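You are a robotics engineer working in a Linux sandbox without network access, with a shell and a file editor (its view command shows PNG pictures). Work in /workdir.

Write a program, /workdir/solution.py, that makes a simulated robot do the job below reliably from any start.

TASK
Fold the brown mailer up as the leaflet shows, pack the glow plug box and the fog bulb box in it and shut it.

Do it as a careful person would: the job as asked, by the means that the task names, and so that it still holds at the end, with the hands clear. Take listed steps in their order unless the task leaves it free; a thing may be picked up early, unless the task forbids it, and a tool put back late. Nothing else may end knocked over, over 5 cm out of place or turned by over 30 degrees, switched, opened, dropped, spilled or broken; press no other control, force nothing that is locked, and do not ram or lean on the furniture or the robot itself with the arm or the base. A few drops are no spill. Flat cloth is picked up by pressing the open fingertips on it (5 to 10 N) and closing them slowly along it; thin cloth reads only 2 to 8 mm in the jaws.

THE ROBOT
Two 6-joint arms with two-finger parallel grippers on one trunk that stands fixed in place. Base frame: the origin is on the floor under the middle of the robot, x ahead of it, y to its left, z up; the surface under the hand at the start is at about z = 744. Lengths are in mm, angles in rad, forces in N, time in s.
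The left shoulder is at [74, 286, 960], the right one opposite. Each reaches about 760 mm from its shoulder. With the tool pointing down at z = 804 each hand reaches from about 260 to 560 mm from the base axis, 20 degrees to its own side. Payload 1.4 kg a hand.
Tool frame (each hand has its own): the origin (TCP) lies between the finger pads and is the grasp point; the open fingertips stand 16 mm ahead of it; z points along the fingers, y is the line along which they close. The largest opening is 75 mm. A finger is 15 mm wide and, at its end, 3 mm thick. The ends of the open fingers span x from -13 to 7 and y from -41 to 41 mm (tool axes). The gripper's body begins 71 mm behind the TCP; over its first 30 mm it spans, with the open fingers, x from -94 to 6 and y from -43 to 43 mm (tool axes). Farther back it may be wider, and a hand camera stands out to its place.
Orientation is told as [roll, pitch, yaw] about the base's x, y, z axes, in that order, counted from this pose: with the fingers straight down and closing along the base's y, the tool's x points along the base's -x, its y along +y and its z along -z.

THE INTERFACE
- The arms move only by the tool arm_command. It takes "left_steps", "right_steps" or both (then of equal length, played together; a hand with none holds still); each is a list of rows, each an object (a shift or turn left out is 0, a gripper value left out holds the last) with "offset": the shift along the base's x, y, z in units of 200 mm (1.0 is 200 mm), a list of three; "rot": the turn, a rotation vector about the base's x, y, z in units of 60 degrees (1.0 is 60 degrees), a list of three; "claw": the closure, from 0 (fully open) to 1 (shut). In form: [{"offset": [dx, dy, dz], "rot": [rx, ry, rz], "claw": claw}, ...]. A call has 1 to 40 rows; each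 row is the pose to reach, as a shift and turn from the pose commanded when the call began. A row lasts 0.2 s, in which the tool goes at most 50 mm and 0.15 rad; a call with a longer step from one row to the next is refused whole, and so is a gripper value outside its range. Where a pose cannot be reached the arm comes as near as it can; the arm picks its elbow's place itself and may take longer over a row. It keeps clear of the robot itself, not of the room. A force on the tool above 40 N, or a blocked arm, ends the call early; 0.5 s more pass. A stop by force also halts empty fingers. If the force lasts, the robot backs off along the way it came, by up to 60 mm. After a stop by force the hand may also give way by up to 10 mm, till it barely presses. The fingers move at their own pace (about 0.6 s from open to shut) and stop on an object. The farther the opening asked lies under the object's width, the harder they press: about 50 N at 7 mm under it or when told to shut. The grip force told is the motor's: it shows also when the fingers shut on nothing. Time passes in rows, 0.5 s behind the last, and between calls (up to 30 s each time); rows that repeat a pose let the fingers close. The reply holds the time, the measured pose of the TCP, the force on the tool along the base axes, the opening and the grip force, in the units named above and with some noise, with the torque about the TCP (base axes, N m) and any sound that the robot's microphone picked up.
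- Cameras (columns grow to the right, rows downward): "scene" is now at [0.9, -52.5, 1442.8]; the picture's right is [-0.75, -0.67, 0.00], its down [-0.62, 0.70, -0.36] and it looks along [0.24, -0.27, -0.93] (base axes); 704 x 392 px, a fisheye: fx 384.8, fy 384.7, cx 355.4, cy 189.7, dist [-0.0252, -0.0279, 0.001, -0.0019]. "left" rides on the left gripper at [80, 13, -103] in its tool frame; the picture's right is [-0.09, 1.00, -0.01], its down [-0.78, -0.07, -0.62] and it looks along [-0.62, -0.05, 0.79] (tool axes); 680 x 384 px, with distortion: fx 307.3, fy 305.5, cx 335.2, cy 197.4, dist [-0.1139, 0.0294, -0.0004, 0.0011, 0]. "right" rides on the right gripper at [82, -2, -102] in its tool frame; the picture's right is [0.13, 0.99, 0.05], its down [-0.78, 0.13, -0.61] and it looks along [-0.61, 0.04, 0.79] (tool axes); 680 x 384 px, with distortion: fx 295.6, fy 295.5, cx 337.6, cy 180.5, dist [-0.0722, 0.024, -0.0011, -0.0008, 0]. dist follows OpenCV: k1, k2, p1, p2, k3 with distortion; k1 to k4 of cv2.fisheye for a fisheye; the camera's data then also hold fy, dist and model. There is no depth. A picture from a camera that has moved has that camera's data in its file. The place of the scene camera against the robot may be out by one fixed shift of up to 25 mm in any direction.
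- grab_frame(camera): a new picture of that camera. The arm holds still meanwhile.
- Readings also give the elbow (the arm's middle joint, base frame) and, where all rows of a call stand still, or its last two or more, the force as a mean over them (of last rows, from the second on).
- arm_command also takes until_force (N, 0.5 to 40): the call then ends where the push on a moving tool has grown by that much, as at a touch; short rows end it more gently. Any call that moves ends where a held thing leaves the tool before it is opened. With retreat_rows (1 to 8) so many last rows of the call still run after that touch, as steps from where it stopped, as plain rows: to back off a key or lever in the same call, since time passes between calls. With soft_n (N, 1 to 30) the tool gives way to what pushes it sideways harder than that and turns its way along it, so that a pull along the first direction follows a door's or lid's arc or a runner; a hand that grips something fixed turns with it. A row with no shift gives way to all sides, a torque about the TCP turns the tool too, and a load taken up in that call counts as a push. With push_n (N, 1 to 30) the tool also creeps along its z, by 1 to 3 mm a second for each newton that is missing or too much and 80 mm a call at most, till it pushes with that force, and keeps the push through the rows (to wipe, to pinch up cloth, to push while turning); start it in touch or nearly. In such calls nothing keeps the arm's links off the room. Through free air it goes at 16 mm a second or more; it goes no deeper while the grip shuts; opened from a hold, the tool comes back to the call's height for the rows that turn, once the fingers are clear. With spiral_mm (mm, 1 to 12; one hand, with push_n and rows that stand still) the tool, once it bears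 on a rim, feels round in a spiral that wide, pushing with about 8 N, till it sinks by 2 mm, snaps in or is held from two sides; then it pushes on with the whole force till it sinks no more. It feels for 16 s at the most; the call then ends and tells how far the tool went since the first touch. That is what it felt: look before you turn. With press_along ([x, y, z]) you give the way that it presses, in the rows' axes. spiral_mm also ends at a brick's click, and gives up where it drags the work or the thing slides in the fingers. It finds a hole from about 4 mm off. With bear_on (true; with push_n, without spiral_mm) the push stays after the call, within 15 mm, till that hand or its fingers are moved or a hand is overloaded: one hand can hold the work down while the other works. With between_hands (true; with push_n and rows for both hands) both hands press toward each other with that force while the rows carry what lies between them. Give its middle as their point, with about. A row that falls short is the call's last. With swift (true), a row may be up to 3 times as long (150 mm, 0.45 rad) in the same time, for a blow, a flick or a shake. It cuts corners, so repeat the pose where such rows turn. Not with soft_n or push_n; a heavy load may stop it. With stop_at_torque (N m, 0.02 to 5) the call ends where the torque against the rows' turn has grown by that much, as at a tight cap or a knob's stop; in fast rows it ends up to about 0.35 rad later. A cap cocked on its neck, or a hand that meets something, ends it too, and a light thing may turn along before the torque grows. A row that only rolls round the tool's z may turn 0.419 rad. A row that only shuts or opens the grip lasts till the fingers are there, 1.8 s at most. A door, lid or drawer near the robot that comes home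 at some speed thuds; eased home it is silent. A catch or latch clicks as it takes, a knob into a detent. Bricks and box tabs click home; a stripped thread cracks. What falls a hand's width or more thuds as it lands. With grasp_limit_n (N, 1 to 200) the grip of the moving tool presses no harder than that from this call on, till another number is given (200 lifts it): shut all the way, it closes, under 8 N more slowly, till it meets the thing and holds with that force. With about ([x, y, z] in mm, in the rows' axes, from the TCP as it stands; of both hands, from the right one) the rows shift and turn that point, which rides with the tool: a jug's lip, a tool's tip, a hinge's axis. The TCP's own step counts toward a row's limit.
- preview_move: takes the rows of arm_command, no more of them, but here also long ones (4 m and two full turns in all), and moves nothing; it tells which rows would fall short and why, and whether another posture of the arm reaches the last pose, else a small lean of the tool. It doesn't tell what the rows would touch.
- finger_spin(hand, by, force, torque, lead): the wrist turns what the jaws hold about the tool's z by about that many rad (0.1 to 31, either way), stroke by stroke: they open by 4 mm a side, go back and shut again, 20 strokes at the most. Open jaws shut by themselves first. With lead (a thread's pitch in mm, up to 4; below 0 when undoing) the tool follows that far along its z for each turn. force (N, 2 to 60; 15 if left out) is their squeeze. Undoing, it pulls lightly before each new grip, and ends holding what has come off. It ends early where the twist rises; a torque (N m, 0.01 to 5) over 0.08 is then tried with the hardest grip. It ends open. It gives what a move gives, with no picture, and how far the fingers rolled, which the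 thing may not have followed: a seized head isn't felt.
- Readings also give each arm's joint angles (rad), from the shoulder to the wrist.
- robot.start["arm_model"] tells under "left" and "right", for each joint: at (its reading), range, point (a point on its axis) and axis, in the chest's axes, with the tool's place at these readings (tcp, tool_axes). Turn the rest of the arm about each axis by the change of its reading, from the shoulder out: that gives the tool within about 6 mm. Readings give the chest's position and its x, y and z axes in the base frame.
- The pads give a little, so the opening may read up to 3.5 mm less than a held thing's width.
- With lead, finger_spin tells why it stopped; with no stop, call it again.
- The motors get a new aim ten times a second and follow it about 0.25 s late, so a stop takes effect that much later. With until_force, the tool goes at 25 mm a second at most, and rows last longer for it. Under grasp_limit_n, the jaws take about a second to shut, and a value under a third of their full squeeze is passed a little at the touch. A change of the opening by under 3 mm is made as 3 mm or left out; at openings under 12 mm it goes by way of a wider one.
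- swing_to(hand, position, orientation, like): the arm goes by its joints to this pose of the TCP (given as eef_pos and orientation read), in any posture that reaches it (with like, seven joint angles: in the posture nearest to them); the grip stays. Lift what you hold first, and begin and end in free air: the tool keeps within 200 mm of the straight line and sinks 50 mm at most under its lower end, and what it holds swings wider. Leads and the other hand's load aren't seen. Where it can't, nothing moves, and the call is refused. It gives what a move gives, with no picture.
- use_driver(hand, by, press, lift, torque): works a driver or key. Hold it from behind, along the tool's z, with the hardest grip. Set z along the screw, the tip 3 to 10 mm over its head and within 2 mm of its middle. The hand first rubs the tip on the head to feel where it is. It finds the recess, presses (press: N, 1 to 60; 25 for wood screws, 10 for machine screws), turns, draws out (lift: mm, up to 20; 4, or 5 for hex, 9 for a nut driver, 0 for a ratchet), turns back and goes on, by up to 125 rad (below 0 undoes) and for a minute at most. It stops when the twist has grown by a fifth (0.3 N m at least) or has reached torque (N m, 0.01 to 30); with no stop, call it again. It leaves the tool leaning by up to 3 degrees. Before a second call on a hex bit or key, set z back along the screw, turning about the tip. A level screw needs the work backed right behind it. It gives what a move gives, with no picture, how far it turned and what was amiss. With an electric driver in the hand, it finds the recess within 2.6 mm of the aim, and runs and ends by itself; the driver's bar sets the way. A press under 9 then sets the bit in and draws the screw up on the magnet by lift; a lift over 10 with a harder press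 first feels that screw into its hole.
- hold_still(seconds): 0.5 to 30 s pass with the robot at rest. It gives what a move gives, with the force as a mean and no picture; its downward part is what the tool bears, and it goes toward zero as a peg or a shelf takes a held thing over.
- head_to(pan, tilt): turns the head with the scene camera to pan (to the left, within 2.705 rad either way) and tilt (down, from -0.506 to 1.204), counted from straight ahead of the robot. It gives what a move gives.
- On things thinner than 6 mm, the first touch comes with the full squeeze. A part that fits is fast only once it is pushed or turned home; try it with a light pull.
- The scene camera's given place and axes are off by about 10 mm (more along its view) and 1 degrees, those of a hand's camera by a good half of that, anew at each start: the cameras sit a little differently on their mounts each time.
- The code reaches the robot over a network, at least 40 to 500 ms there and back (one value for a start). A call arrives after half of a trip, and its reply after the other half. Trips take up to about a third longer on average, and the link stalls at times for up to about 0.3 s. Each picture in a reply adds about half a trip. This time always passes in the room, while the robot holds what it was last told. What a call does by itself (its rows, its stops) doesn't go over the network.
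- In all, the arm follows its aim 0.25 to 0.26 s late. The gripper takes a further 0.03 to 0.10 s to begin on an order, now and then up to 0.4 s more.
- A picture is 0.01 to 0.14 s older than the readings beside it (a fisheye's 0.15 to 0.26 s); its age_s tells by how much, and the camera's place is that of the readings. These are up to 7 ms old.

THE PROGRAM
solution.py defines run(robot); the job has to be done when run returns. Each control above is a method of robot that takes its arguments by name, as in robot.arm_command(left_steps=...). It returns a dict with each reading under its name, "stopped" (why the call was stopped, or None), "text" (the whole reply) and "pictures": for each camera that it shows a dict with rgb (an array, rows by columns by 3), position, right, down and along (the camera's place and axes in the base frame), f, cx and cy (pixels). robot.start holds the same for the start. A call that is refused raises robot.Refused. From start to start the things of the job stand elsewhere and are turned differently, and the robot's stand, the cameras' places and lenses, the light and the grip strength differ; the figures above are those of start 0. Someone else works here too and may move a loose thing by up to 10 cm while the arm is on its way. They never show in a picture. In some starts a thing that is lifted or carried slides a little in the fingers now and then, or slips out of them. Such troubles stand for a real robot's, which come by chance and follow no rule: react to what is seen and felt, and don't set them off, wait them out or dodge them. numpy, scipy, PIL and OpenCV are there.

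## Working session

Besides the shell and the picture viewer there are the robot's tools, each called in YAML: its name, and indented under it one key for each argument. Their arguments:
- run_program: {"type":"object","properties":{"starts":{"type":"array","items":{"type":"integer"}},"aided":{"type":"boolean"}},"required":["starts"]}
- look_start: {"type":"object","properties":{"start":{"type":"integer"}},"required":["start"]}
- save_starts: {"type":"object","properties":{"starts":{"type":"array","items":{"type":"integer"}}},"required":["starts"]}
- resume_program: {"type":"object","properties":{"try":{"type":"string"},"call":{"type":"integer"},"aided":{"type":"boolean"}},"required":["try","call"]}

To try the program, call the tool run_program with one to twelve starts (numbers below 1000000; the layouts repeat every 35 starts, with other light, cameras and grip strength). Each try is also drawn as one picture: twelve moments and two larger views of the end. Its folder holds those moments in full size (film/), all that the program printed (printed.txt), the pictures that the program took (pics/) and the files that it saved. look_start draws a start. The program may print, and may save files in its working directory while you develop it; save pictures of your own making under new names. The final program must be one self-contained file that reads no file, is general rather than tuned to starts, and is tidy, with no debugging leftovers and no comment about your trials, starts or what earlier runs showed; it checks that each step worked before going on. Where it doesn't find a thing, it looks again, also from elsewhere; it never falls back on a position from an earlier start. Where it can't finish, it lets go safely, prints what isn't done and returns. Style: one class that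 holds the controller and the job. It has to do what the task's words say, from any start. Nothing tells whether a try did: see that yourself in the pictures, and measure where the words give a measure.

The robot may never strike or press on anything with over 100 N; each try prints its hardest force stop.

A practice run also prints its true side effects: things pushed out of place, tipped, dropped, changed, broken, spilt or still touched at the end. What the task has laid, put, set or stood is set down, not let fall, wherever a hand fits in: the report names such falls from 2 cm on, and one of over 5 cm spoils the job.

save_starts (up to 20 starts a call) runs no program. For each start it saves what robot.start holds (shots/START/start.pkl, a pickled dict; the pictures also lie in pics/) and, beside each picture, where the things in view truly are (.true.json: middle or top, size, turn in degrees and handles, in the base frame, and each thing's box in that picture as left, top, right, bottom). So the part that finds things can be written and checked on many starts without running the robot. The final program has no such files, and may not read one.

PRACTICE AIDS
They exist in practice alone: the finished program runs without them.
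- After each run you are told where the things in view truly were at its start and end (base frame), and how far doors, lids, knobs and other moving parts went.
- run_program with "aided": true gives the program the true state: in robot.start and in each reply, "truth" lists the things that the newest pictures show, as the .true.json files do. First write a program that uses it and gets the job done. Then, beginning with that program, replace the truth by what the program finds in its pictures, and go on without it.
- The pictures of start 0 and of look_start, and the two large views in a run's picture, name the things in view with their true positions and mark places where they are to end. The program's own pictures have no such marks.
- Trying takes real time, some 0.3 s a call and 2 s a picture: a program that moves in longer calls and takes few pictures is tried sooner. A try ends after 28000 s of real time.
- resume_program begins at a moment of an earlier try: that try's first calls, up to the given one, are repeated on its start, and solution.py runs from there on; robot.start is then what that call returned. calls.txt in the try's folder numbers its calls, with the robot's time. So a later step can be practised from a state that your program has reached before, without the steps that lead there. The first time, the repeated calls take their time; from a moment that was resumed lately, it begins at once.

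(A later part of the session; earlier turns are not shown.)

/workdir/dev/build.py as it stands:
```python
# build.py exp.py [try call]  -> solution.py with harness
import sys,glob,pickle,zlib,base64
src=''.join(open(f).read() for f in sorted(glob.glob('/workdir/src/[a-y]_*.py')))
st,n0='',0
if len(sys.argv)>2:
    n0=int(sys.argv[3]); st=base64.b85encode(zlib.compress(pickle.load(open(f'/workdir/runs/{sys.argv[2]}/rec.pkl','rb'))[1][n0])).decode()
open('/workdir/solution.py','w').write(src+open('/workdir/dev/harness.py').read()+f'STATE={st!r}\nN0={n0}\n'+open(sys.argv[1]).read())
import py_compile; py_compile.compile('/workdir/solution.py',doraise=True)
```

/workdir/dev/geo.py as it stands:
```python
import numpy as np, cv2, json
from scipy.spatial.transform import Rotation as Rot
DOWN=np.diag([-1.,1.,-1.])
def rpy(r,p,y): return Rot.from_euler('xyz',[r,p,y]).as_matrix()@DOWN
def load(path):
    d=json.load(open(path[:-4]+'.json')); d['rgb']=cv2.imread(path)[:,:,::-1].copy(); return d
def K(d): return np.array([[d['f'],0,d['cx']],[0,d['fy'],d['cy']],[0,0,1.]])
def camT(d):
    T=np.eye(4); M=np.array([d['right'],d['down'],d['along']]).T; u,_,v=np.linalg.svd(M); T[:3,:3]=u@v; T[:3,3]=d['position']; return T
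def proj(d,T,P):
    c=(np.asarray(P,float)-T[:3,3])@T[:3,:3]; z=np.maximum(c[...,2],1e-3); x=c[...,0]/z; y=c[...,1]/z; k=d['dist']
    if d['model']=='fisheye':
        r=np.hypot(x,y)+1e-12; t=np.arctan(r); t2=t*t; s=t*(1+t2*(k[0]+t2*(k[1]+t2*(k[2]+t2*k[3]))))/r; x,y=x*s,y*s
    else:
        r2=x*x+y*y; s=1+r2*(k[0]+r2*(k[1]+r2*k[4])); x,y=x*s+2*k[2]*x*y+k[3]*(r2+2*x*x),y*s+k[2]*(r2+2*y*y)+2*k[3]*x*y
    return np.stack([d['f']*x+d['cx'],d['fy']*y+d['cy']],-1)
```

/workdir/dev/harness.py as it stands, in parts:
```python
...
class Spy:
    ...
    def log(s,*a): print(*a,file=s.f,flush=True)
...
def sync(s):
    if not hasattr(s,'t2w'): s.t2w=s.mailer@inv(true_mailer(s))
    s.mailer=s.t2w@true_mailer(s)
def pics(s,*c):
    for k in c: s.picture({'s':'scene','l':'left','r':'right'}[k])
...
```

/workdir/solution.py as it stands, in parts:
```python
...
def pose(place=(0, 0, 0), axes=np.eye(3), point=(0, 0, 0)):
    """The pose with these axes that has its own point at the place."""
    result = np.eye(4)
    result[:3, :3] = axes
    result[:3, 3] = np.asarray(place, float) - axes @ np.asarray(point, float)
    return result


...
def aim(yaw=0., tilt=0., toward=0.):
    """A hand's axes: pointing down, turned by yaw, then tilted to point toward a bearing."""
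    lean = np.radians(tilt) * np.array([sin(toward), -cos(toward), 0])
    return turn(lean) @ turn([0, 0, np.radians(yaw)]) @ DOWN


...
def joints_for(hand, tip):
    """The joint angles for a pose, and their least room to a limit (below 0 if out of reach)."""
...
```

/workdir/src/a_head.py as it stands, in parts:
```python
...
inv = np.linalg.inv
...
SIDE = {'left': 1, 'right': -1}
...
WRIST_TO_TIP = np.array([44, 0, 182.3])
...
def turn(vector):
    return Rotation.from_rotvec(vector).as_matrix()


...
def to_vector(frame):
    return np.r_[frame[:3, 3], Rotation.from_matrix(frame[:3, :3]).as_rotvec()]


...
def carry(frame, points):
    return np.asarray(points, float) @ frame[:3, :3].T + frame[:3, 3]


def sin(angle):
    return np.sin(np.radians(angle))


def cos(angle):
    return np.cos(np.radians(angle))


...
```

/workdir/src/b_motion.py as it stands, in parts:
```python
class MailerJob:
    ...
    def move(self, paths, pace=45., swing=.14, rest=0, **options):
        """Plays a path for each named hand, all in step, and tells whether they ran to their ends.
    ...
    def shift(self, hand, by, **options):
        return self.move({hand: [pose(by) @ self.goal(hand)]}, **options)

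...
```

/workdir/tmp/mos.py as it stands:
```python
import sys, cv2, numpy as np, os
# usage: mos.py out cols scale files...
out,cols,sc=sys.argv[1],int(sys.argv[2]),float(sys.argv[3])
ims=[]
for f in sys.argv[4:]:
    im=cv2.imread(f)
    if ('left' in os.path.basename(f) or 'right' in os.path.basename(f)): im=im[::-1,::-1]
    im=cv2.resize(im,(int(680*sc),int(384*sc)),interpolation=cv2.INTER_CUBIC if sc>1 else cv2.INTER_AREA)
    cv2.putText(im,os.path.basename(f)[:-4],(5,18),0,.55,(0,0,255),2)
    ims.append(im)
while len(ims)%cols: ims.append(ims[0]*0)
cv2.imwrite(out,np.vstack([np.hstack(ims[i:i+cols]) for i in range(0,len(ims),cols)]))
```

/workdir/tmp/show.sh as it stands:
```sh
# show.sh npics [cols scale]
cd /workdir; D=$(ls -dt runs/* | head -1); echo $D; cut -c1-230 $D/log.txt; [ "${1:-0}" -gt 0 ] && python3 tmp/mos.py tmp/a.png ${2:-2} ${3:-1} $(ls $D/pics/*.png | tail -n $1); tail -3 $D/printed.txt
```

resume_program:
  try: "014_start10"
  call: 44
  aided: true

```text
start 10: the program ran to its end; ended at 101 s after 19 calls; force stops 0; side effects: none; picture: runs/015_start10/film.png
truly, at the start (base frame, mm): brown mailer middle [429.0, -73.0, 749.0], turned -90.0 degrees; glow plug box middle [341.0, -331.0, 760.0], turned 115.0 degrees; brown mailer inside top [433.0, -73.0, 751.0], turned -90.0 degrees; fog bulb box middle [407.0, 386.0, 761.0], turned -118.0 degrees; brown mailer right front ear middle [348.0, -193.0, 749.0], turned to -0.0 degrees (shut 90.0, open 0.0); brown mailer left front ear middle [347.0, 46.0, 749.0], turned to -0.0 degrees (shut 90.0, open 0.0); brown mailer right outer wall middle [430.0, -198.0, 749.0], turned to -0.0 degrees (shut 90.0, open 0.0); brown mailer right wall top middle [430.0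, -228.0, 749.0], turned to 0.0 degrees (shut 90.0, open 0.0); brown mailer right inner wall middle [430.0, -258.0, 749.0], turned to 0.0 degrees (shut 90.0, open 0.0); brown mailer left inner wall middle [429.0, 111.0, 749.0], turned to 0.0 degrees (shut 90.0, open 0.0); brown mailer left wall top middle [429.0, 81.0, 749.0], turned to 0.0 degrees (shut 90.0, open 0.0); brown mailer left outer wall middle [429.0, 52.0, 749.0], turned to -0.0 degrees (shut 90.0, open 0.0); brown mailer front wall middle [347.0, -74.0, 749.0], turned to 0.0 degrees (shut 90.0, open 0.0); brown mailer right back ear middle [511.0, -193.0, 749.0], turned to 0.0 degrees (shut 90.0, open 0.0); brown mailer left back ear middle [511.0, 46.0, 749.0], turned to 0.0 degrees (shut 90.0, open 0.0); brown mailer back wall middle [512.0, -73.0, 749.0], turned to -0.0 degrees (shut 90.0, open 0.0)
truly, at the end (base frame, mm): brown mailer middle [390.0, -11.0, 749.0], turned -94.0 degrees; glow plug box middle [341.0, -331.0, 760.0], turned 115.0 degrees; brown mailer inside top [394.0, -11.0, 751.0], turned -94.0 degrees; fog bulb box middle [407.0, 386.0, 761.0], turned -118.0 degrees; brown mailer right inner wall middle [377.0, -194.0, 749.0], turned to -0.0 degrees (shut 90.0, open 0.0); brown mailer right wall top middle [379.0, -165.0, 749.0], turned to 0.1 degrees (shut 90.0, open 0.0); brown mailer right front ear middle [300.0, -124.0, 749.0], turned to 0.0 degrees (shut 90.0, open 0.0); brown mailer left inner wall middle [402.0, 173.0, 750.0], turned to 0.0 degrees (shut 90.0, open 0.0); brown mailer left front ear middle [317.0, 114.0, 749.0], turned to 0.0 degrees (shut 90.0, open 0.0); brown mailer right outer wall middle [381.0, -135.0, 749.0], turned to 0.0 degrees (shut 90.0,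 open 0.0); brown mailer left wall top middle [400.0, 144.0, 749.0], turned to 0.4 degrees (shut 90.0, open 0.0); brown mailer left outer wall middle [398.0, 114.0, 749.0], turned to -0.0 degrees (shut 90.0, open 0.0); brown mailer right back ear middle [463.0, -136.0, 749.0], turned to 0.0 degrees (shut 90.0, open 0.0)
truly, parts that move: brown mailer right front ear turns from 90 (shut) to 0 (open) degrees: -0 at the start, -0 to -0 on the way, 0 at the end; brown mailer left front ear turns from 90 (shut) to 0 (open) degrees: -0 at the start, -0 to -0 on the way, 0 at the end; brown mailer right outer wall turns from 90 (shut) to 0 (open) degrees: -0 at the start, -0 to -0 on the way, 0 at the end; brown mailer right wall top turns from 90 (shut) to 0 (open) degrees: 0 at the start, 0 to 0.1 on the way, 0.1 at the end; brown mailer right inner wall turns from 90 (shut) to 0 (open) degrees: 0 at the start, 0 to 0 on the way, -0 at the end; brown mailer left inner wall turns from 90 (shut) to 0 (open) degrees: 0 at the start, 0 to 0 on the way, 0 at the end; brown mailer left wall top turns from 90 (shut) to 0 (open) degrees: 0 at the start, 0 to 0.4 on the way, 0.4 at the end; brown mailer left outer wall turns from 90 (shut) to 0 (open) degrees: -0 at the start, -0.1 to -0 on the way, -0 at the end
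```

```bash
cd /workdir && sh tmp/show.sh 1 1
```

```text
runs/015_start10
45 r(-209 -329 215) e(3.8 -0.3 -2.3) F(-0 -1 -2) w75 M(-7 -4 2|-0/0) 
46 l(-0 128 33) e(2.6 -7.3 -0.0) F(-3 2 1) w75 M(-7 -4 2|-0/0) 
47 l(-0 128 -4) e(-1.9 1.3 7.4) F(-3 -0 10) w75 M(-7 -4 2|-0/0) 
room 0.6784556524309973
48 l(-145 153 -4) e(34.6 -2.2 8.5) F(10 4 26) w74 M(-36 23 2|29/0) 
49 l(-145 153 33) e(1.7 1.1 -2.7) F(0 -0 -1) w75 M(-45 23 2|30/0) 
[399.9 -43.2 745.5] 30.50977119017293
50 l(0 128 33) e(-0.3 -1.7 1.1) F(-2 1 0) w75 M(-9 1 2|-1/0) 
51 l(-0 128 -9) e(-2.1 3.4 11.7) F(1 -0 24) w75 M(-9 1 2|-1/0) 
room 0.7648234878220825
52 l(112 124 -9) e(-21.8 30.5 15.2) F(-11 -1 29) w74 M(2 37 2|-33/0) 
53 l(112 124 33) e(-0.3 -0.3 -3.0) F(0 0 -1) w75 M(9 31 2|-36/0) 
[399.9  -8.8 745.5] -4.669811574971295
54 l(0 128 33) e(-1.3 0.8 -1.7) F(3 -1 -2) w75 M(-8 -4 2|-0/0) 
55 l(0 128 -9) e(-2.0 2.3 10.8) F(1 -3 23) w75 M(-8 -4 2|-0/0) 
room 0.8513691567232109
56 l(-21 136 -9) e(15.6 -1.9 11.9) F(4 -3 24) w74 M(-8 -4 2|-0/0) 
57 l(-21 136 33) e(1.5 0.5 -2.2) F(1 0 -1) w75 M(-9 -3 2|1/0) 
[398.5  -7.6 745.5] -4.25524199078187
58 l(0 128 33) e(2.9 -1.7 0.3) F(-1 1 -1) w75 M(-7 -4 2|0/0) 
59 l(0 128 -9) e(-2.9 2.0 10.6) F(-2 -3 22) w75 M(-7 -4 2|0/0) 
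room 0.857470499286646
60 l(-19 135 -9) e(12.0 -2.1 11.3) F(3 -3 26) w74 M(-7 -4 2|0/0) 
61 l(-19 135 33) e(1.1 0.1 -2.7) F(1 0 -1) w75 M(-8 -4 2|0/0) 
[397.7  -7.6 745.5] -4.098304657187066
62 l(-196 395 215) e(1.0 2.5 -1.6) F(0 0 -1) w75 r(-139 -403 215) e(1.2 0.1 -0.6) F(-1 1 0) w75 M(-7 -4 2|0/0) 
t= 100.9
```

View /workdir/tmp/a.png

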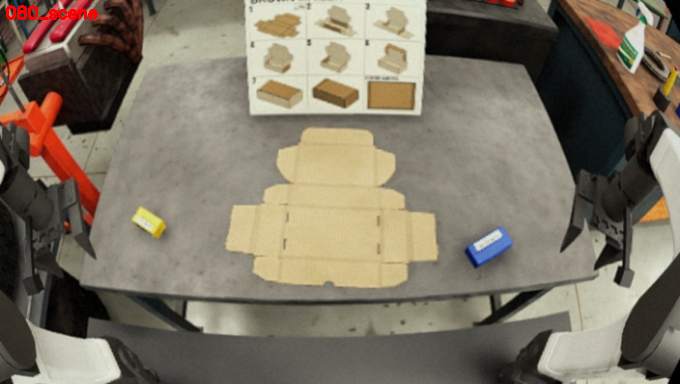

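```bash
cd /workdir && tail -2 runs/015_start10/calls.txt | cut -c1-100
cat > dev/rk.py <<'E'
import sys; sys.path[:0]=['/workdir','/workdir/dev']
from solution import *
def room(h,p,R,X=390,pt=(0,0,0)): return round(joints_for(h,pose((X,0,742))@pose(p,aim(*R),pt))[1],2)
E
cat > tmp/t.py <<'E'
from rk import *
for X in (350,390,420):
  for y in (-30,-60): print(X,y,[room('right',(-78,y,t*.55),(90,t,180),X) for t in (0,10,20,30,40)])
E
PYTHONPATH=dev python3 tmp/t.py
```

```text
62 100.9 s arm_command
63 101.1 s grab_frameTraceback (most recent call last):
  File "/workdir/tmp/t.py", line 1, in <module>
    from rk import *
  File "/workdir/dev/rk.py", line 2, in <module>
    from solution import *
  File "/workdir/solution.py", line 7, in <module>
    import cv2
ModuleNotFoundError: No module named 'cv2'
```

```bash
cd /workdir && echo $PYTHONPATH; cp dev/rk.py tmp/; python3 tmp/t.py
cat > tmp/e.py <<'E'
class Dev(MailerJob):
    def main(s):
        h='right'; y=-45
        B=np.array([-3,-37.5,0]); assert (aim(90)@B)[0]>0
        P=lambda t,z:pose((-41,y,z),aim(90,t,0),B)
        s.move({h:[P(2,25)]},rest=2); s.move({h:[P(2,-8)]},pace=8,rest=1); s.pics('r')
        s.move({h:[(P(2,-8),0)]},grasp_limit_n=10); s.pics('r')
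        for t in (-3,-8,-13,-18,-24,-30):
            s.move({h:[P(t,-8)]},swing=.04)
        s.pics('r')
        s.move({h:[(P(-30,-8),75)]}); s.shift(h,(-6,0,50)); s.pics('r')
E
python3 dev/build.py tmp/e.py 015_start10 63
```

```text
350 -30 [np.float64(0.92), np.float64(0.73), np.float64(0.53), np.float64(0.31), np.float64(0.07)]
350 -60 [np.float64(0.98), np.float64(0.79), np.float64(0.59), np.float64(0.37), np.float64(0.13)]
390 -30 [np.float64(0.86), np.float64(0.65), np.float64(0.42), np.float64(0.16), np.float64(-0.16)]
390 -60 [np.float64(0.92), np.float64(0.7), np.float64(0.48), np.float64(0.23), np.float64(-0.04)]
420 -30 [np.float64(0.8), np.float64(0.57), np.float64(0.32), np.float64(0.01), np.float64(-0.39)]
420 -60 [np.float64(0.86), np.float64(0.63), np.float64(0.39), np.float64(0.11), np.float64(-0.27)]
```

resume_program:
  try: "015_start10"
  call: 63
  aided: true

```text
start 10: the program ran to its end; ended at 125 s after 15 calls; force stops 0; side effects: none; picture: runs/016_start10/film.png
truly, at the start (base frame, mm): brown mailer middle [429.0, -73.0, 749.0], turned -90.0 degrees; glow plug box middle [341.0, -331.0, 760.0], turned 115.0 degrees; brown mailer inside top [433.0, -73.0, 751.0], turned -90.0 degrees; fog bulb box middle [407.0, 386.0, 761.0], turned -118.0 degrees; brown mailer right front ear middle [348.0, -193.0, 749.0], turned to -0.0 degrees (shut 90.0, open 0.0); brown mailer left front ear middle [347.0, 46.0, 749.0], turned to -0.0 degrees (shut 90.0, open 0.0); brown mailer right outer wall middle [430.0, -198.0, 749.0], turned to -0.0 degrees (shut 90.0, open 0.0); brown mailer right wall top middle [430.0, -228.0, 749.0], turned to 0.0 degrees (shut 90.0, open 0.0); brown mailer right inner wall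 middle [430.0, -258.0, 749.0], turned to 0.0 degrees (shut 90.0, open 0.0); brown mailer left inner wall middle [429.0, 111.0, 749.0], turned to 0.0 degrees (shut 90.0, open 0.0); brown mailer left wall top middle [429.0, 81.0, 749.0], turned to 0.0 degrees (shut 90.0, open 0.0); brown mailer left outer wall middle [429.0, 52.0, 749.0], turned to -0.0 degrees (shut 90.0, open 0.0); brown mailer front wall middle [347.0, -74.0, 749.0], turned to 0.0 degrees (shut 90.0, open 0.0); brown mailer right back ear middle [511.0, -193.0, 749.0], turned to 0.0 degrees (shut 90.0, open 0.0); brown mailer left back ear middle [511.0, 46.0, 749.0], turned to 0.0 degrees (shut 90.0, open 0.0); brown mailer back wall middle [512.0, -73.0, 749.0], turned to -0.0 degrees (shut 90.0, open 0.0)
truly, at the end (base frame, mm): brown mailer middle [382.0, -11.0, 749.0], turned -94.0 degrees; brown mailer inside top [386.0, -12.0, 751.0], turned -94.0 degrees; fog bulb box middle [407.0, 386.0, 761.0], turned -118.0 degrees; brown mailer front wall middle [299.0, -5.0, 750.0], turned to 0.8 degrees (shut 90.0, open 0.0); brown mailer right front ear middle [291.0, -125.0, 750.0], turned to 0.0 degrees (shut 90.0, open 0.0); brown mailer right outer wall middle [372.0, -136.0, 749.0], turned to 0.0 degrees (shut 90.0, open 0.0); brown mailer right wall top middle [370.0, -166.0, 749.0], turned to 0.1 degrees (shut 90.0, open 0.0); brown mailer back wall middle [464.0, -18.0, 749.0], turned to -0.0 degrees (shut 90.0, open 0.0); brown mailer right inner wall middle [368.0, -195.0, 749.0], turned to -0.0 degrees (shut 90.0, open 0.0); brown mailer right back ear middle [454.0, -137.0, 749.0], turned to 0.0 degrees (shut 90.0, open 0.0); brown mailer left front ear middle [309.0, 114.0, 750.0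], turned to 0.0 degrees (shut 90.0, open 0.0); brown mailer left outer wall middle [391.0, 113.0, 749.0], turned to 0.0 degrees (shut 90.0, open 0.0); brown mailer left wall top middle [393.0, 143.0, 749.0], turned to 0.4 degrees (shut 90.0, open 0.0); brown mailer left back ear middle [472.0, 102.0, 749.0], turned to 0.1 degrees (shut 90.0, open 0.0); brown mailer lid middle [546.0, -24.0, 749.0], turned to -0.0 degrees (shut 90.0, open 0.0); brown mailer right lid wing middle [539.0, -130.0, 749.0], turned to 0.0 degrees (shut 90.0, open 0.0)
truly, parts that move: brown mailer right front ear turns from 90 (shut) to 0 (open) degrees: -0 at the start, -0 to -0 on the way, 0 at the end; brown mailer left front ear turns from 90 (shut) to 0 (open) degrees: -0 at the start, -0 to -0 on the way, 0 at the end; brown mailer right outer wall turns from 90 (shut) to 0 (open) degrees: -0 at the start, -0 to -0 on the way, 0 at the end; brown mailer right wall top turns from 90 (shut) to 0 (open) degrees: 0 at the start, 0 to 0.1 on the way, 0.1 at the end; brown mailer right inner wall turns from 90 (shut) to 0 (open) degrees: 0 at the start, 0 to 0 on the way, -0 at the end; brown mailer left inner wall turns from 90 (shut) to 0 (open) degrees: 0 at the start, 0 to 0 on the way, 0 at the end; brown mailer left wall top turns from 90 (shut) to 0 (open) degrees: 0 at the start, 0 to 0.4 on the way, 0.4 at the end; brown mailer left outer wall turns from 90 (shut) to 0 (open) degrees: -0 at the start, -0.1 to -0 on the way, 0 at the end
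```

```bash
cd /workdir && sh tmp/show.sh 4 2 .8
```

```text
runs/016_start10
64 r(-78 -48 24) e(-1.9 0.1 1.2) F(-2 -3 -0) w75 M(-7 -4 2|0/0) 
65 r(-78 -48 -9) e(-2.7 -2.6 10.1) F(-2 1 24) w74 M(-7 -4 2|0/0) 
67 r(-78 -48 -9) e(-2.9 -2.9 10.1) F(-3 3 23) w65 M(-11 -4 2|0/0) 
69 r(-78 -48 -6) e(-2.4 -2.9 9.5) F(-6 3 20) w65 M(-11 -4 2|0/0) F=5
70 r(-78 -48 -3) e(-2.4 -2.8 9.7) F(-4 2 19) w64 M(-11 -4 2|0/0) F=12
71 r(-78 -48 0) e(-1.8 -2.3 9.4) F(-2 2 16) w62 M(-11 -4 2|0/0) 
72 r(-77 -48 4) e(3.3 -2.7 6.5) F(2 2 11) w42 M(-13 -3 2|0/0) 
73 r(-75 -48 7) e(4.6 -1.2 2.4) F(-0 -2 5) w21 M(-16 -4 2|0/0) 
74 r(-73 -48 11) e(3.5 1.0 -0.8) F(-3 -2 1) w0 M(-18 -4 2|-1/0) 
76 r(-73 -48 11) e(-16.1 0.4 14.6) F(-4 1 11) w74 M(-17 -5 2|-1/0) 
77 r(-79 -48 61) e(0.9 2.6 -4.1) F(1 1 -1) w75 M(-15 -5 2|0/0) 
t= 124.7
```

View /workdir/tmp/a.png

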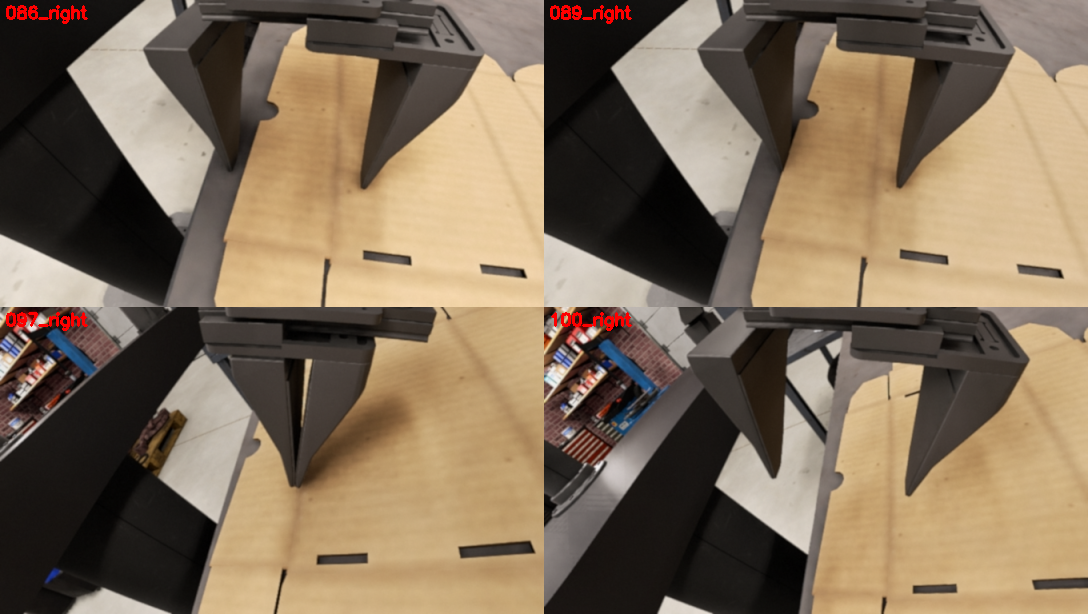

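```bash
cd /workdir && python3 - <<'E'
import pickle
for r in pickle.load(open('runs/016_start10/rec.pkl','rb'))[0]:
    if 'time_s' in r: print(r['n'],r['time_s'],r['right_finger_force'],r['right_gripper_width'],r['right_orientation'],r['right_torque'])
E
cat > tmp/e.py <<'E'
class Dev(MailerJob):
    def main(s):
        h='right'; y=-45
        B=np.array([-3,-37.5,0])
        P=lambda t,z,x=0:pose((-39+x,y,z),aim(90,t,0),B)
        for lim in (10,15,20,26):
            s.move({h:[(P(0,25),75)]},rest=2); s.move({h:[P(0,-8)]},pace=8,rest=1)
            s.move({h:[(P(0,-8),45)]},grasp_limit_n=lim); log(s.reading['right_finger_force'])
            s.move({h:[P(-26,-11)]},swing=.14); log(s.reading['right_finger_force']); a=s.robot.T['front wall']['now']
            s.move({h:[(P(-26,-11),75)]}); s.shift(h,(-6,0,50)); s.pics('r'); s.sync()
            if a>10: break
E
python3 dev/build.py tmp/e.py 015_start10 63
```

```text
64 105.3 0.1 74.8 [-0.004, 0.045, 1.537] [-0.02, 0.04, 0.01]
65 107.2 0.1 74.3 [-0.002, 0.066, 1.54] [0.21, 0.08, -0.05]
67 113.3 11.1 65.1 [-0.005, 0.068, 1.541] [0.16, -0.15, -0.08]
69 115.1 9.8 64.9 [0.072, 0.071, 1.543] [0.02, -0.74, 0.23]
70 116.4 9.3 64.5 [0.162, 0.064, 1.544] [0.1, -0.86, 0.29]
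71 117.7 0.0 62.4 [0.251, 0.056, 1.539] [0.12, -0.47, 0.12]
72 119.1 0.0 42.2 [0.326, 0.053, 1.539] [0.05, -0.34, -0.01]
73 120.4 0.1 21.0 [0.424, 0.036, 1.541] [0.03, -0.13, -0.03]
74 121.7 0.1 0.4 [0.531, 0.021, 1.539] [-0.01, -0.08, 0.03]
76 123.5 0.1 74.3 [0.628, 0.03, 1.513] [0.15, -0.2, 0.07]
77 124.7 0.0 75.0 [0.555, 0.016, 1.538] [0.06, -0.01, -0.03]
```

resume_program:
  try: "015_start10"
  call: 63
  aided: true

```text
start 10: the program ran to its end; ended at 158 s after 28 calls; force stops 0; side effects: none; picture: runs/017_start10/film.png
truly, at the start (base frame, mm): brown mailer middle [429.0, -73.0, 749.0], turned -90.0 degrees; glow plug box middle [341.0, -331.0, 760.0], turned 115.0 degrees; brown mailer inside top [433.0, -73.0, 751.0], turned -90.0 degrees; fog bulb box middle [407.0, 386.0, 761.0], turned -118.0 degrees; brown mailer right front ear middle [348.0, -193.0, 749.0], turned to -0.0 degrees (shut 90.0, open 0.0); brown mailer left front ear middle [347.0, 46.0, 749.0], turned to -0.0 degrees (shut 90.0, open 0.0); brown mailer right outer wall middle [430.0, -198.0, 749.0], turned to -0.0 degrees (shut 90.0, open 0.0); brown mailer right wall top middle [430.0, -228.0, 749.0], turned to 0.0 degrees (shut 90.0, open 0.0); brown mailer right inner wall middle [430.0, -258.0, 749.0], turned to 0.0 degrees (shut 90.0, open 0.0); brown mailer left inner wall middle [429.0, 111.0, 749.0], turned to 0.0 degrees (shut 90.0, open 0.0); brown mailer left wall top middle [429.0, 81.0, 749.0], turned to 0.0 degrees (shut 90.0, open 0.0); brown mailer left outer wall middle [429.0, 52.0, 749.0], turned to -0.0 degrees (shut 90.0, open 0.0); brown mailer front wall middle [347.0, -74.0, 749.0], turned to 0.0 degrees (shut 90.0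, open 0.0); brown mailer right back ear middle [511.0, -193.0, 749.0], turned to 0.0 degrees (shut 90.0, open 0.0); brown mailer left back ear middle [511.0, 46.0, 749.0], turned to 0.0 degrees (shut 90.0, open 0.0); brown mailer back wall middle [512.0, -73.0, 749.0], turned to -0.0 degrees (shut 90.0, open 0.0)
truly, at the end (base frame, mm): brown mailer middle [400.0, -15.0, 749.0], turned -96.0 degrees; brown mailer inside top [404.0, -15.0, 751.0], turned -96.0 degrees; fog bulb box middle [407.0, 386.0, 761.0], turned -118.0 degrees; brown mailer front wall middle [318.0, -6.0, 752.0], turned to 6.1 degrees (shut 90.0, open 0.0); brown mailer right front ear middle [306.0, -125.0, 752.0], turned to 0.0 degrees (shut 90.0, open 0.0); brown mailer right outer wall middle [386.0, -139.0, 749.0], turned to 0.2 degrees (shut 90.0, open 0.0); brown mailer right wall top middle [383.0, -169.0, 749.0], turned to 0.1 degrees (shut 90.0, open 0.0); brown mailer right inner wall middle [380.0, -198.0, 750.0], turned to -0.0 degrees (shut 90.0, open 0.0); brown mailer left front ear middle [332.0, 113.0, 752.0], turned to 0.0 degrees (shut 90.0, open 0.0); brown mailer back wall middle [483.0, -24.0, 749.0], turned to 0.0 degrees (shut 90.0, open 0.0); brown mailer right back ear middle [468.0, -143.0, 749.0], turned to 0.1 degrees (shut 90.0, open 0.0); brown mailer left outer wall middle [414.0, 110.0, 749.0], turned to 0.3 degrees (shut 90.0, open 0.0); brown mailer left wall top middle [417.0, 139.0, 750.0], turned to 0.4 degrees (shut 90.0, open 0.0); brown mailer left back ear middle [494.0, 95.0, 749.0], turned to 0.1 degrees (shut 90.0, open 0.0); brown mailer left inner wall middle [420.0, 168.0, 750.0], turned to 0.0 degrees (shut 90.0, open 0.0); brown mailer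 lid middle [563.0, -33.0, 749.0], turned to -0.0 degrees (shut 90.0, open 0.0)
truly, parts that move: brown mailer right front ear turns from 90 (shut) to 0 (open) degrees: -0 at the start, -0 to -0 on the way, 0 at the end; brown mailer left front ear turns from 90 (shut) to 0 (open) degrees: -0 at the start, -0 to -0 on the way, 0 at the end; brown mailer right outer wall turns from 90 (shut) to 0 (open) degrees: -0 at the start, -0 to 0.2 on the way, 0.2 at the end; brown mailer right wall top turns from 90 (shut) to 0 (open) degrees: 0 at the start, 0 to 0.1 on the way, 0.1 at the end; brown mailer right inner wall turns from 90 (shut) to 0 (open) degrees: 0 at the start, 0 to 0 on the way, -0 at the end; brown mailer left inner wall turns from 90 (shut) to 0 (open) degrees: 0 at the start, 0 to 0 on the way, 0 at the end; brown mailer left wall top turns from 90 (shut) to 0 (open) degrees: 0 at the start, 0 to 0.4 on the way, 0.4 at the end; brown mailer left outer wall turns from 90 (shut) to 0 (open) degrees: -0 at the start, -0 to 0.3 on the way, 0.3 at the end
```

```bash
cd /workdir && sh tmp/show.sh
```

```text
runs/017_start10
64 r(-77 -48 25) e(-2.8 0.0 1.2) F(-2 -3 -0) w75 M(-7 -4 2|0/0) 
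65 r(-77 -48 -8) e(-3.2 -2.4 9.9) F(-4 4 22) w74 M(-7 -4 2|0/0) 
66 r(-77 -48 -8) e(-0.2 -2.3 9.6) F(-3 4 21) w67 M(-7 -4 2|0/0) 
13.7
67 r(-73 -48 5) e(3.0 -1.6 8.7) F(2 1 14) w47 M(-8 -4 2|0/0) 
0.0
68 r(-73 -48 5) e(-6.2 -2.2 14.8) F(3 3 18) w74 M(-8 -4 2|0/0) 
69 r(-79 -48 55) e(0.7 1.7 -5.2) F(0 -0 -2) w75 M(-8 -4 2|0/0) 
71 r(-77 -48 25) e(-3.0 -1.5 -1.0) F(1 0 -1) w75 M(-8 -4 2|0/0) 
72 r(-77 -48 -8) e(-1.7 -2.8 10.1) F(-4 4 22) w74 M(-8 -4 2|0/0) 
73 r(-77 -48 -8) e(0.3 -2.4 9.9) F(-6 1 21) w69 M(-8 -4 2|0/0) 
13.8
74 r(-73 -48 5) e(3.2 -1.4 9.8) F(2 1 16) w53 M(-7 -5 2|-1/0) 
0.1
75 r(-73 -48 5) e(-4.5 -1.6 14.9) F(2 2 18) w74 M(-7 -5 2|-1/0) 
76 r(-79 -48 55) e(0.7 1.4 -4.1) F(1 -0 -0) w75 M(-7 -5 2|-1/0) 
78 r(-76 -48 25) e(-2.1 -1.0 -0.6) F(2 3 -1) w75 M(-8 -4 2|0/0) 
79 r(-77 -48 -8) e(-1.7 -3.2 10.0) F(-5 1 20) w74 M(-8 -4 2|0/0) 
80 r(-77 -48 -8) e(-0.3 -3.2 9.7) F(-5 2 20) w67 M(-8 -4 2|0/0) 
19.7
81 r(-73 -48 5) e(3.3 -2.1 8.3) F(5 2 16) w45 M(-8 -4 2|-1/0) F=2
0.1
82 r(-73 -48 5) e(-6.9 -2.1 15.2) F(2 3 18) w74 M(-8 -4 2|-1/0) F=2
83 r(-79 -48 55) e(1.3 2.0 -4.3) F(0 0 -1) w75 M(-8 -4 2|-1/0) F=2
85 r(-77 -48 25) e(-2.0 -1.3 -1.1) F(2 3 -1) w75 M(-7 -4 2|-0/0) F=2
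86 r(-76 -48 -8) e(-1.1 -3.0 10.1) F(-5 3 22) w74 M(-7 -4 2|-0/0) F=2
87 r(-76 -48 -8) e(-5.5 -4.0 10.3) F(-5 3 22) w52 M(-6 -4 2|1/0) F=4
25.6
88 r(-73 -48 5) e(-1.1 -4.1 10.2) F(0 1 13) w48 M(3 -6 2|-0/0) F=27
12.6
89 r(-73 -48 5) e(-11.2 -3.8 16.4) F(0 1 16) w74 M(3 -6 2|-0/0) F=6
90 r(-79 -48 55) e(0.5 2.4 -3.9) F(2 1 -0) w75 M(3 -6 2|-0/0) F=6
t= 157.9
```

```bash
cd /workdir
cat > tmp/e.py <<'E'
class Dev(MailerJob):
    def main(s):
        rng=np.random.default_rng(0); out=[]
        s.arm_error={h:np.zeros(18) for h in SIDE}
        s.move({h:[(pose((0,150*g,110),aim()),0)] for h,g in SIDE.items()},rest=3)
        for k in range(160):
            if k==110: s.move({h:[(pose((0,150*g,110),aim()),75)] for h,g in SIDE.items()},rest=3)
            while 1:
                path={}
                for h,g in SIDE.items():
                    R=aim(g*rng.choice([0,0,-90,-90,rng.uniform(-140,60)]),rng.choice([0,rng.uniform(0,55),rng.uniform(0,55)]),-g*rng.choice([90,rng.uniform(0,130)]))
                    p=np.array([rng.uniform(-70,50),0,60+rng.uniform(0,60)])
                    path[h]=[s.mailer@pose(p+[0,g*y,0],R) for y in np.linspace(150,-45,40)]
                if min(joints_for(h,p)[1] for h in SIDE for p in path[h][::13])>.05: break
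            kw={}
            for h in SIDE:
                a=s.ordered[h]; kw[h+'_steps']=[dict(offset=list(((p-a)[:3,3]-16*(p-a)[:3,2])/200),rot=list(to_vector(p@inv(a))[3:]/np.radians(60))) for p in path[h]]
            try: t=s.robot.preview_move(**kw)['text']
            except Exception as e: t='REF'+str(e)
            out.append((path,s.opening['left'],t))
            if k<3: log(t[:600])
        pickle.dump(out,open('col.pkl','wb'))
E
python3 dev/build.py tmp/e.py 015_start10 63
```

```text
(no output)
```

resume_program:
  try: "015_start10"
  call: 63
  aided: true

```text
start 10: the program ran to its end; ended at 139 s after 162 calls; force stops 0; side effects: none; picture: runs/018_start10/film.png
truly, at the start (base frame, mm): brown mailer middle [429.0, -73.0, 749.0], turned -90.0 degrees; glow plug box middle [341.0, -331.0, 760.0], turned 115.0 degrees; brown mailer inside top [433.0, -73.0, 751.0], turned -90.0 degrees; fog bulb box middle [407.0, 386.0, 761.0], turned -118.0 degrees; brown mailer right front ear middle [348.0, -193.0, 749.0], turned to -0.0 degrees (shut 90.0, open 0.0); brown mailer left front ear middle [347.0, 46.0, 749.0], turned to -0.0 degrees (shut 90.0, open 0.0); brown mailer right outer wall middle [430.0, -198.0, 749.0], turned to -0.0 degrees (shut 90.0, open 0.0); brown mailer right wall top middle [430.0, -228.0, 749.0], turned to 0.0 degrees (shut 90.0, open 0.0); brown mailer right inner wall middle [430.0, -258.0, 749.0], turned to 0.0 degrees (shut 90.0, open 0.0); brown mailer left inner wall middle [429.0, 111.0, 749.0], turned to 0.0 degrees (shut 90.0, open 0.0); brown mailer left wall top middle [429.0, 81.0, 749.0], turned to 0.0 degrees (shut 90.0, open 0.0); brown mailer left outer wall middle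 [429.0, 52.0, 749.0], turned to -0.0 degrees (shut 90.0, open 0.0); brown mailer front wall middle [347.0, -74.0, 749.0], turned to 0.0 degrees (shut 90.0, open 0.0); brown mailer right back ear middle [511.0, -193.0, 749.0], turned to 0.0 degrees (shut 90.0, open 0.0); brown mailer left back ear middle [511.0, 46.0, 749.0], turned to 0.0 degrees (shut 90.0, open 0.0); brown mailer back wall middle [512.0, -73.0, 749.0], turned to -0.0 degrees (shut 90.0, open 0.0)
truly, at the end (base frame, mm): brown mailer middle [390.0, -11.0, 749.0], turned -94.0 degrees; glow plug box middle [341.0, -331.0, 760.0], turned 115.0 degrees; brown mailer inside top [394.0, -11.0, 751.0], turned -94.0 degrees; fog bulb box middle [407.0, 386.0, 761.0], turned -118.0 degrees; brown mailer left wall top middle [400.0, 144.0, 749.0], turned to 0.4 degrees (shut 90.0, open 0.0); brown mailer right wall top middle [379.0, -165.0, 749.0], turned to 0.1 degrees (shut 90.0, open 0.0); brown mailer right outer wall middle [381.0, -135.0, 749.0], turned to 0.0 degrees (shut 90.0, open 0.0); brown mailer left outer wall middle [398.0, 114.0, 749.0], turned to -0.0 degrees (shut 90.0, open 0.0); brown mailer left inner wall middle [402.0, 173.0, 750.0], turned to 0.0 degrees (shut 90.0, open 0.0); brown mailer right inner wall middle [377.0, -194.0, 749.0], turned to -0.0 degrees (shut 90.0, open 0.0); brown mailer right back ear middle [463.0, -136.0, 749.0], turned to 0.0 degrees (shut 90.0, open 0.0); brown mailer left back ear middle [480.0, 103.0, 749.0], turned to 0.1 degrees (shut 90.0, open 0.0); brown mailer right front ear middle [300.0, -124.0, 749.0], turned to 0.0 degrees (shut 90.0, open 0.0); brown mailer left front ear middle [317.0, 114.0, 749.0], turned to 0.0 degrees (shut 90.0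, open 0.0); brown mailer back wall middle [473.0, -16.0, 749.0], turned to -0.0 degrees (shut 90.0, open 0.0); brown mailer left lid wing middle [563.0, 84.0, 749.0], turned to 0.0 degrees (shut 90.0, open 0.0)
truly, parts that move: brown mailer right front ear turns from 90 (shut) to 0 (open) degrees: -0 at the start, -0 to -0 on the way, 0 at the end; brown mailer left front ear turns from 90 (shut) to 0 (open) degrees: -0 at the start, -0 to -0 on the way, 0 at the end; brown mailer right outer wall turns from 90 (shut) to 0 (open) degrees: -0 at the start, -0 to -0 on the way, 0 at the end; brown mailer right wall top turns from 90 (shut) to 0 (open) degrees: 0 at the start, 0 to 0.1 on the way, 0.1 at the end; brown mailer right inner wall turns from 90 (shut) to 0 (open) degrees: 0 at the start, 0 to 0 on the way, -0 at the end; brown mailer left inner wall turns from 90 (shut) to 0 (open) degrees: 0 at the start, 0 to 0 on the way, 0 at the end; brown mailer left wall top turns from 90 (shut) to 0 (open) degrees: 0 at the start, 0 to 0.4 on the way, 0.4 at the end; brown mailer left outer wall turns from 90 (shut) to 0 (open) degrees: -0 at the start, -0 to -0 on the way, -0 at the end
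```

```bash
cd /workdir && sh tmp/show.sh
```

```text
runs/018_start10
64 l(0 150 110) e(-0.0 -1.3 0.1) F(-4 0 0) w0 r(0 -150 110) e(-0.6 -0.0 -0.3) F(-3 -1 1) w0 M(-7 -4 2|0/0) 
right hand would fall short: row 38 (row 38: the arm would meet the other arm; short by 4.0 mm and 0.0 rad; another posture of the arm reaches the last pose)
every row is in reach
left hand would fall short: row 18 (row 18: the arm would meet the other arm; short by 3.0 mm and 0.0 rad; no clear posture reaches the last pose from here; it does with the tool turned by [-0.262, 0.017, 0.0] rad about the base a
175 l(0 150 110) e(-0.1 -0.9 -0.3) F(-3 1 0) w75 r(0 -150 110) e(-0.4 -0.4 -0.3) F(-3 -0 0) w75 M(-7 -4 2|0/0) 
t= 128.7
```

```bash
cd /workdir && cat > tmp/col.py <<'E'
from rk import *
import re
from scipy.spatial import cKDTree
def box(x,y,z,st=7):
    g=np.stack(np.meshgrid(*[np.linspace(a,b,max(2,int(abs(b-a)/st)+1)) for a,b in(x,y,z)]),-1).reshape(-1,3); return g
def cyl(c,r,z):
    return np.array([[c[0]+r*cos(a),c[1]+r*sin(a),k] for a in range(0,360,20) for k in np.arange(z[0],z[1],7)])
def parts(w):
    f=[]
    for z in np.arange(0,88,5):
        x0=np.interp(z,[0,20,40,60,75,82],[-10,-18,-32,-52,-75,-94]); t=np.interp(z,[0,20,40,60,80],[2.5,7,15,22,24])
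        for sg in(1,-1): f.append(box((x0,7),(sg*w/2,sg*(w/2+t)),(-z,-z)))
    return dict(finger=np.vstack(f),body=box((-94,6),(-43,43),(-87,-117)),wrist=cyl((-44,0),30,(-215,-117)),cam=box((68,100),(-15,15),(-112,-145)))
PT={w:parts(w) for w in(0,75)}
def world(h,T,w):
    d={k:carry(T,v) for k,v in PT[0 if w<30 else 75].items()}; q=joints_for(h,T)[0]; W=T[:3,3]-T[:3,:3]@WRIST_TO_TIP
    d['j5']=carry(pose(W,turn([0,0,q[0]])@turn([0,q[1]+q[2]+q[3]-np.pi,0])),box((-25,80),(-30,30),(-28,100),10)); return d
def dist(L,R,wl,wr):
    a=world('left',L,wl);b=world('right',R,wr); tr={k:cKDTree(v) for k,v in b.items()}
    return min((round(tr[kb].query(a[ka])[0].min()),ka,kb) for ka in a for kb in b)
if __name__=='__main__':
    out=pickle.load(open('runs/018_start10/col.pkl','rb')); G={}
    for path,w,t in out:
        m=[int(x) for x in re.findall(r'row (\d+): the arm would meet the other',t)]
        if not m: continue
        k=min(m)-1
        if k<1: continue
        d,a,b=dist(path['left'][k-1],path['right'][k-1],w,w); G.setdefault((w,*sorted([a,b])),[]).append(d)
    for k in sorted(G): print(k,sorted(G[k]))
E
python3 tmp/col.py
```

```text
(np.float64(0.0), 'body', 'body') [0, 1, 1, 1, 1, 1, 1, 1, 1, 1, 6, 13, 23]
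(np.float64(0.0), 'body', 'cam') [2, 3, 6]
(np.float64(0.0), 'body', 'finger') [0, 1, 1, 2]
(np.float64(0.0), 'body', 'j5') [1, 5, 15]
(np.float64(0.0), 'finger', 'finger') [0, 1, 1]
(np.float64(0.0), 'j5', 'j5') [15, 17, 18, 19]
(np.float64(75.0), 'body', 'body') [0, 0, 0, 1, 1, 1, 1, 2, 3]
(np.float64(75.0), 'body', 'cam') [0]
(np.float64(75.0), 'body', 'finger') [1, 1, 1, 1, 1]
(np.float64(75.0), 'finger', 'finger') [0, 2, 16]
(np.float64(75.0), 'j5', 'j5') [16]
```

```bash
cd /workdir
cat tmp/top.py | head -30; python3 - <<'E'
import json
print({t['name'] for i in range(35) for c in ('scene','left') for t in json.load(open(f'/workdir/shots/{i}/pics/000_{c}.true.json'))['things'] if 'mailer' not in t['name']})
E
```

```text
import sys; sys.path.insert(0,'dev')
from geo import *
import pickle
ims=[]
for s in range(35):
    d=pickle.load(open(f'shots/{s}/start.pkl','rb')); p=d['pictures']['scene']
    m=[t for t in json.load(open(f'shots/{s}/pics/000_scene.true.json'))['things'] if t['name']=='brown mailer'][0]
    xs=1000-np.arange(190)*5.; ys=780-np.arange(312)*5.
    G=np.stack(np.broadcast_arrays(xs[:,None],ys[None],m['centre'][2]),-1)
    im=cv2.remap(cv2.GaussianBlur(p['rgb'][:,:,::-1],(0,0),.8),proj(p,camT(p),G).astype(np.float32),None,cv2.INTER_LINEAR)
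    for x in range(200,801,100): cv2.line(im,(152,(1000-x)//5),(160,(1000-x)//5),(0,0,255))
    cv2.putText(im,str(s),(5,20),0,.7,(0,255,255),2); ims.append(im)
cv2.imwrite('tmp/a.png',np.vstack([np.hstack(ims[i:i+5]) for i in range(0,35,5)]))
{'glow plug box', 'fog bulb box'}
```

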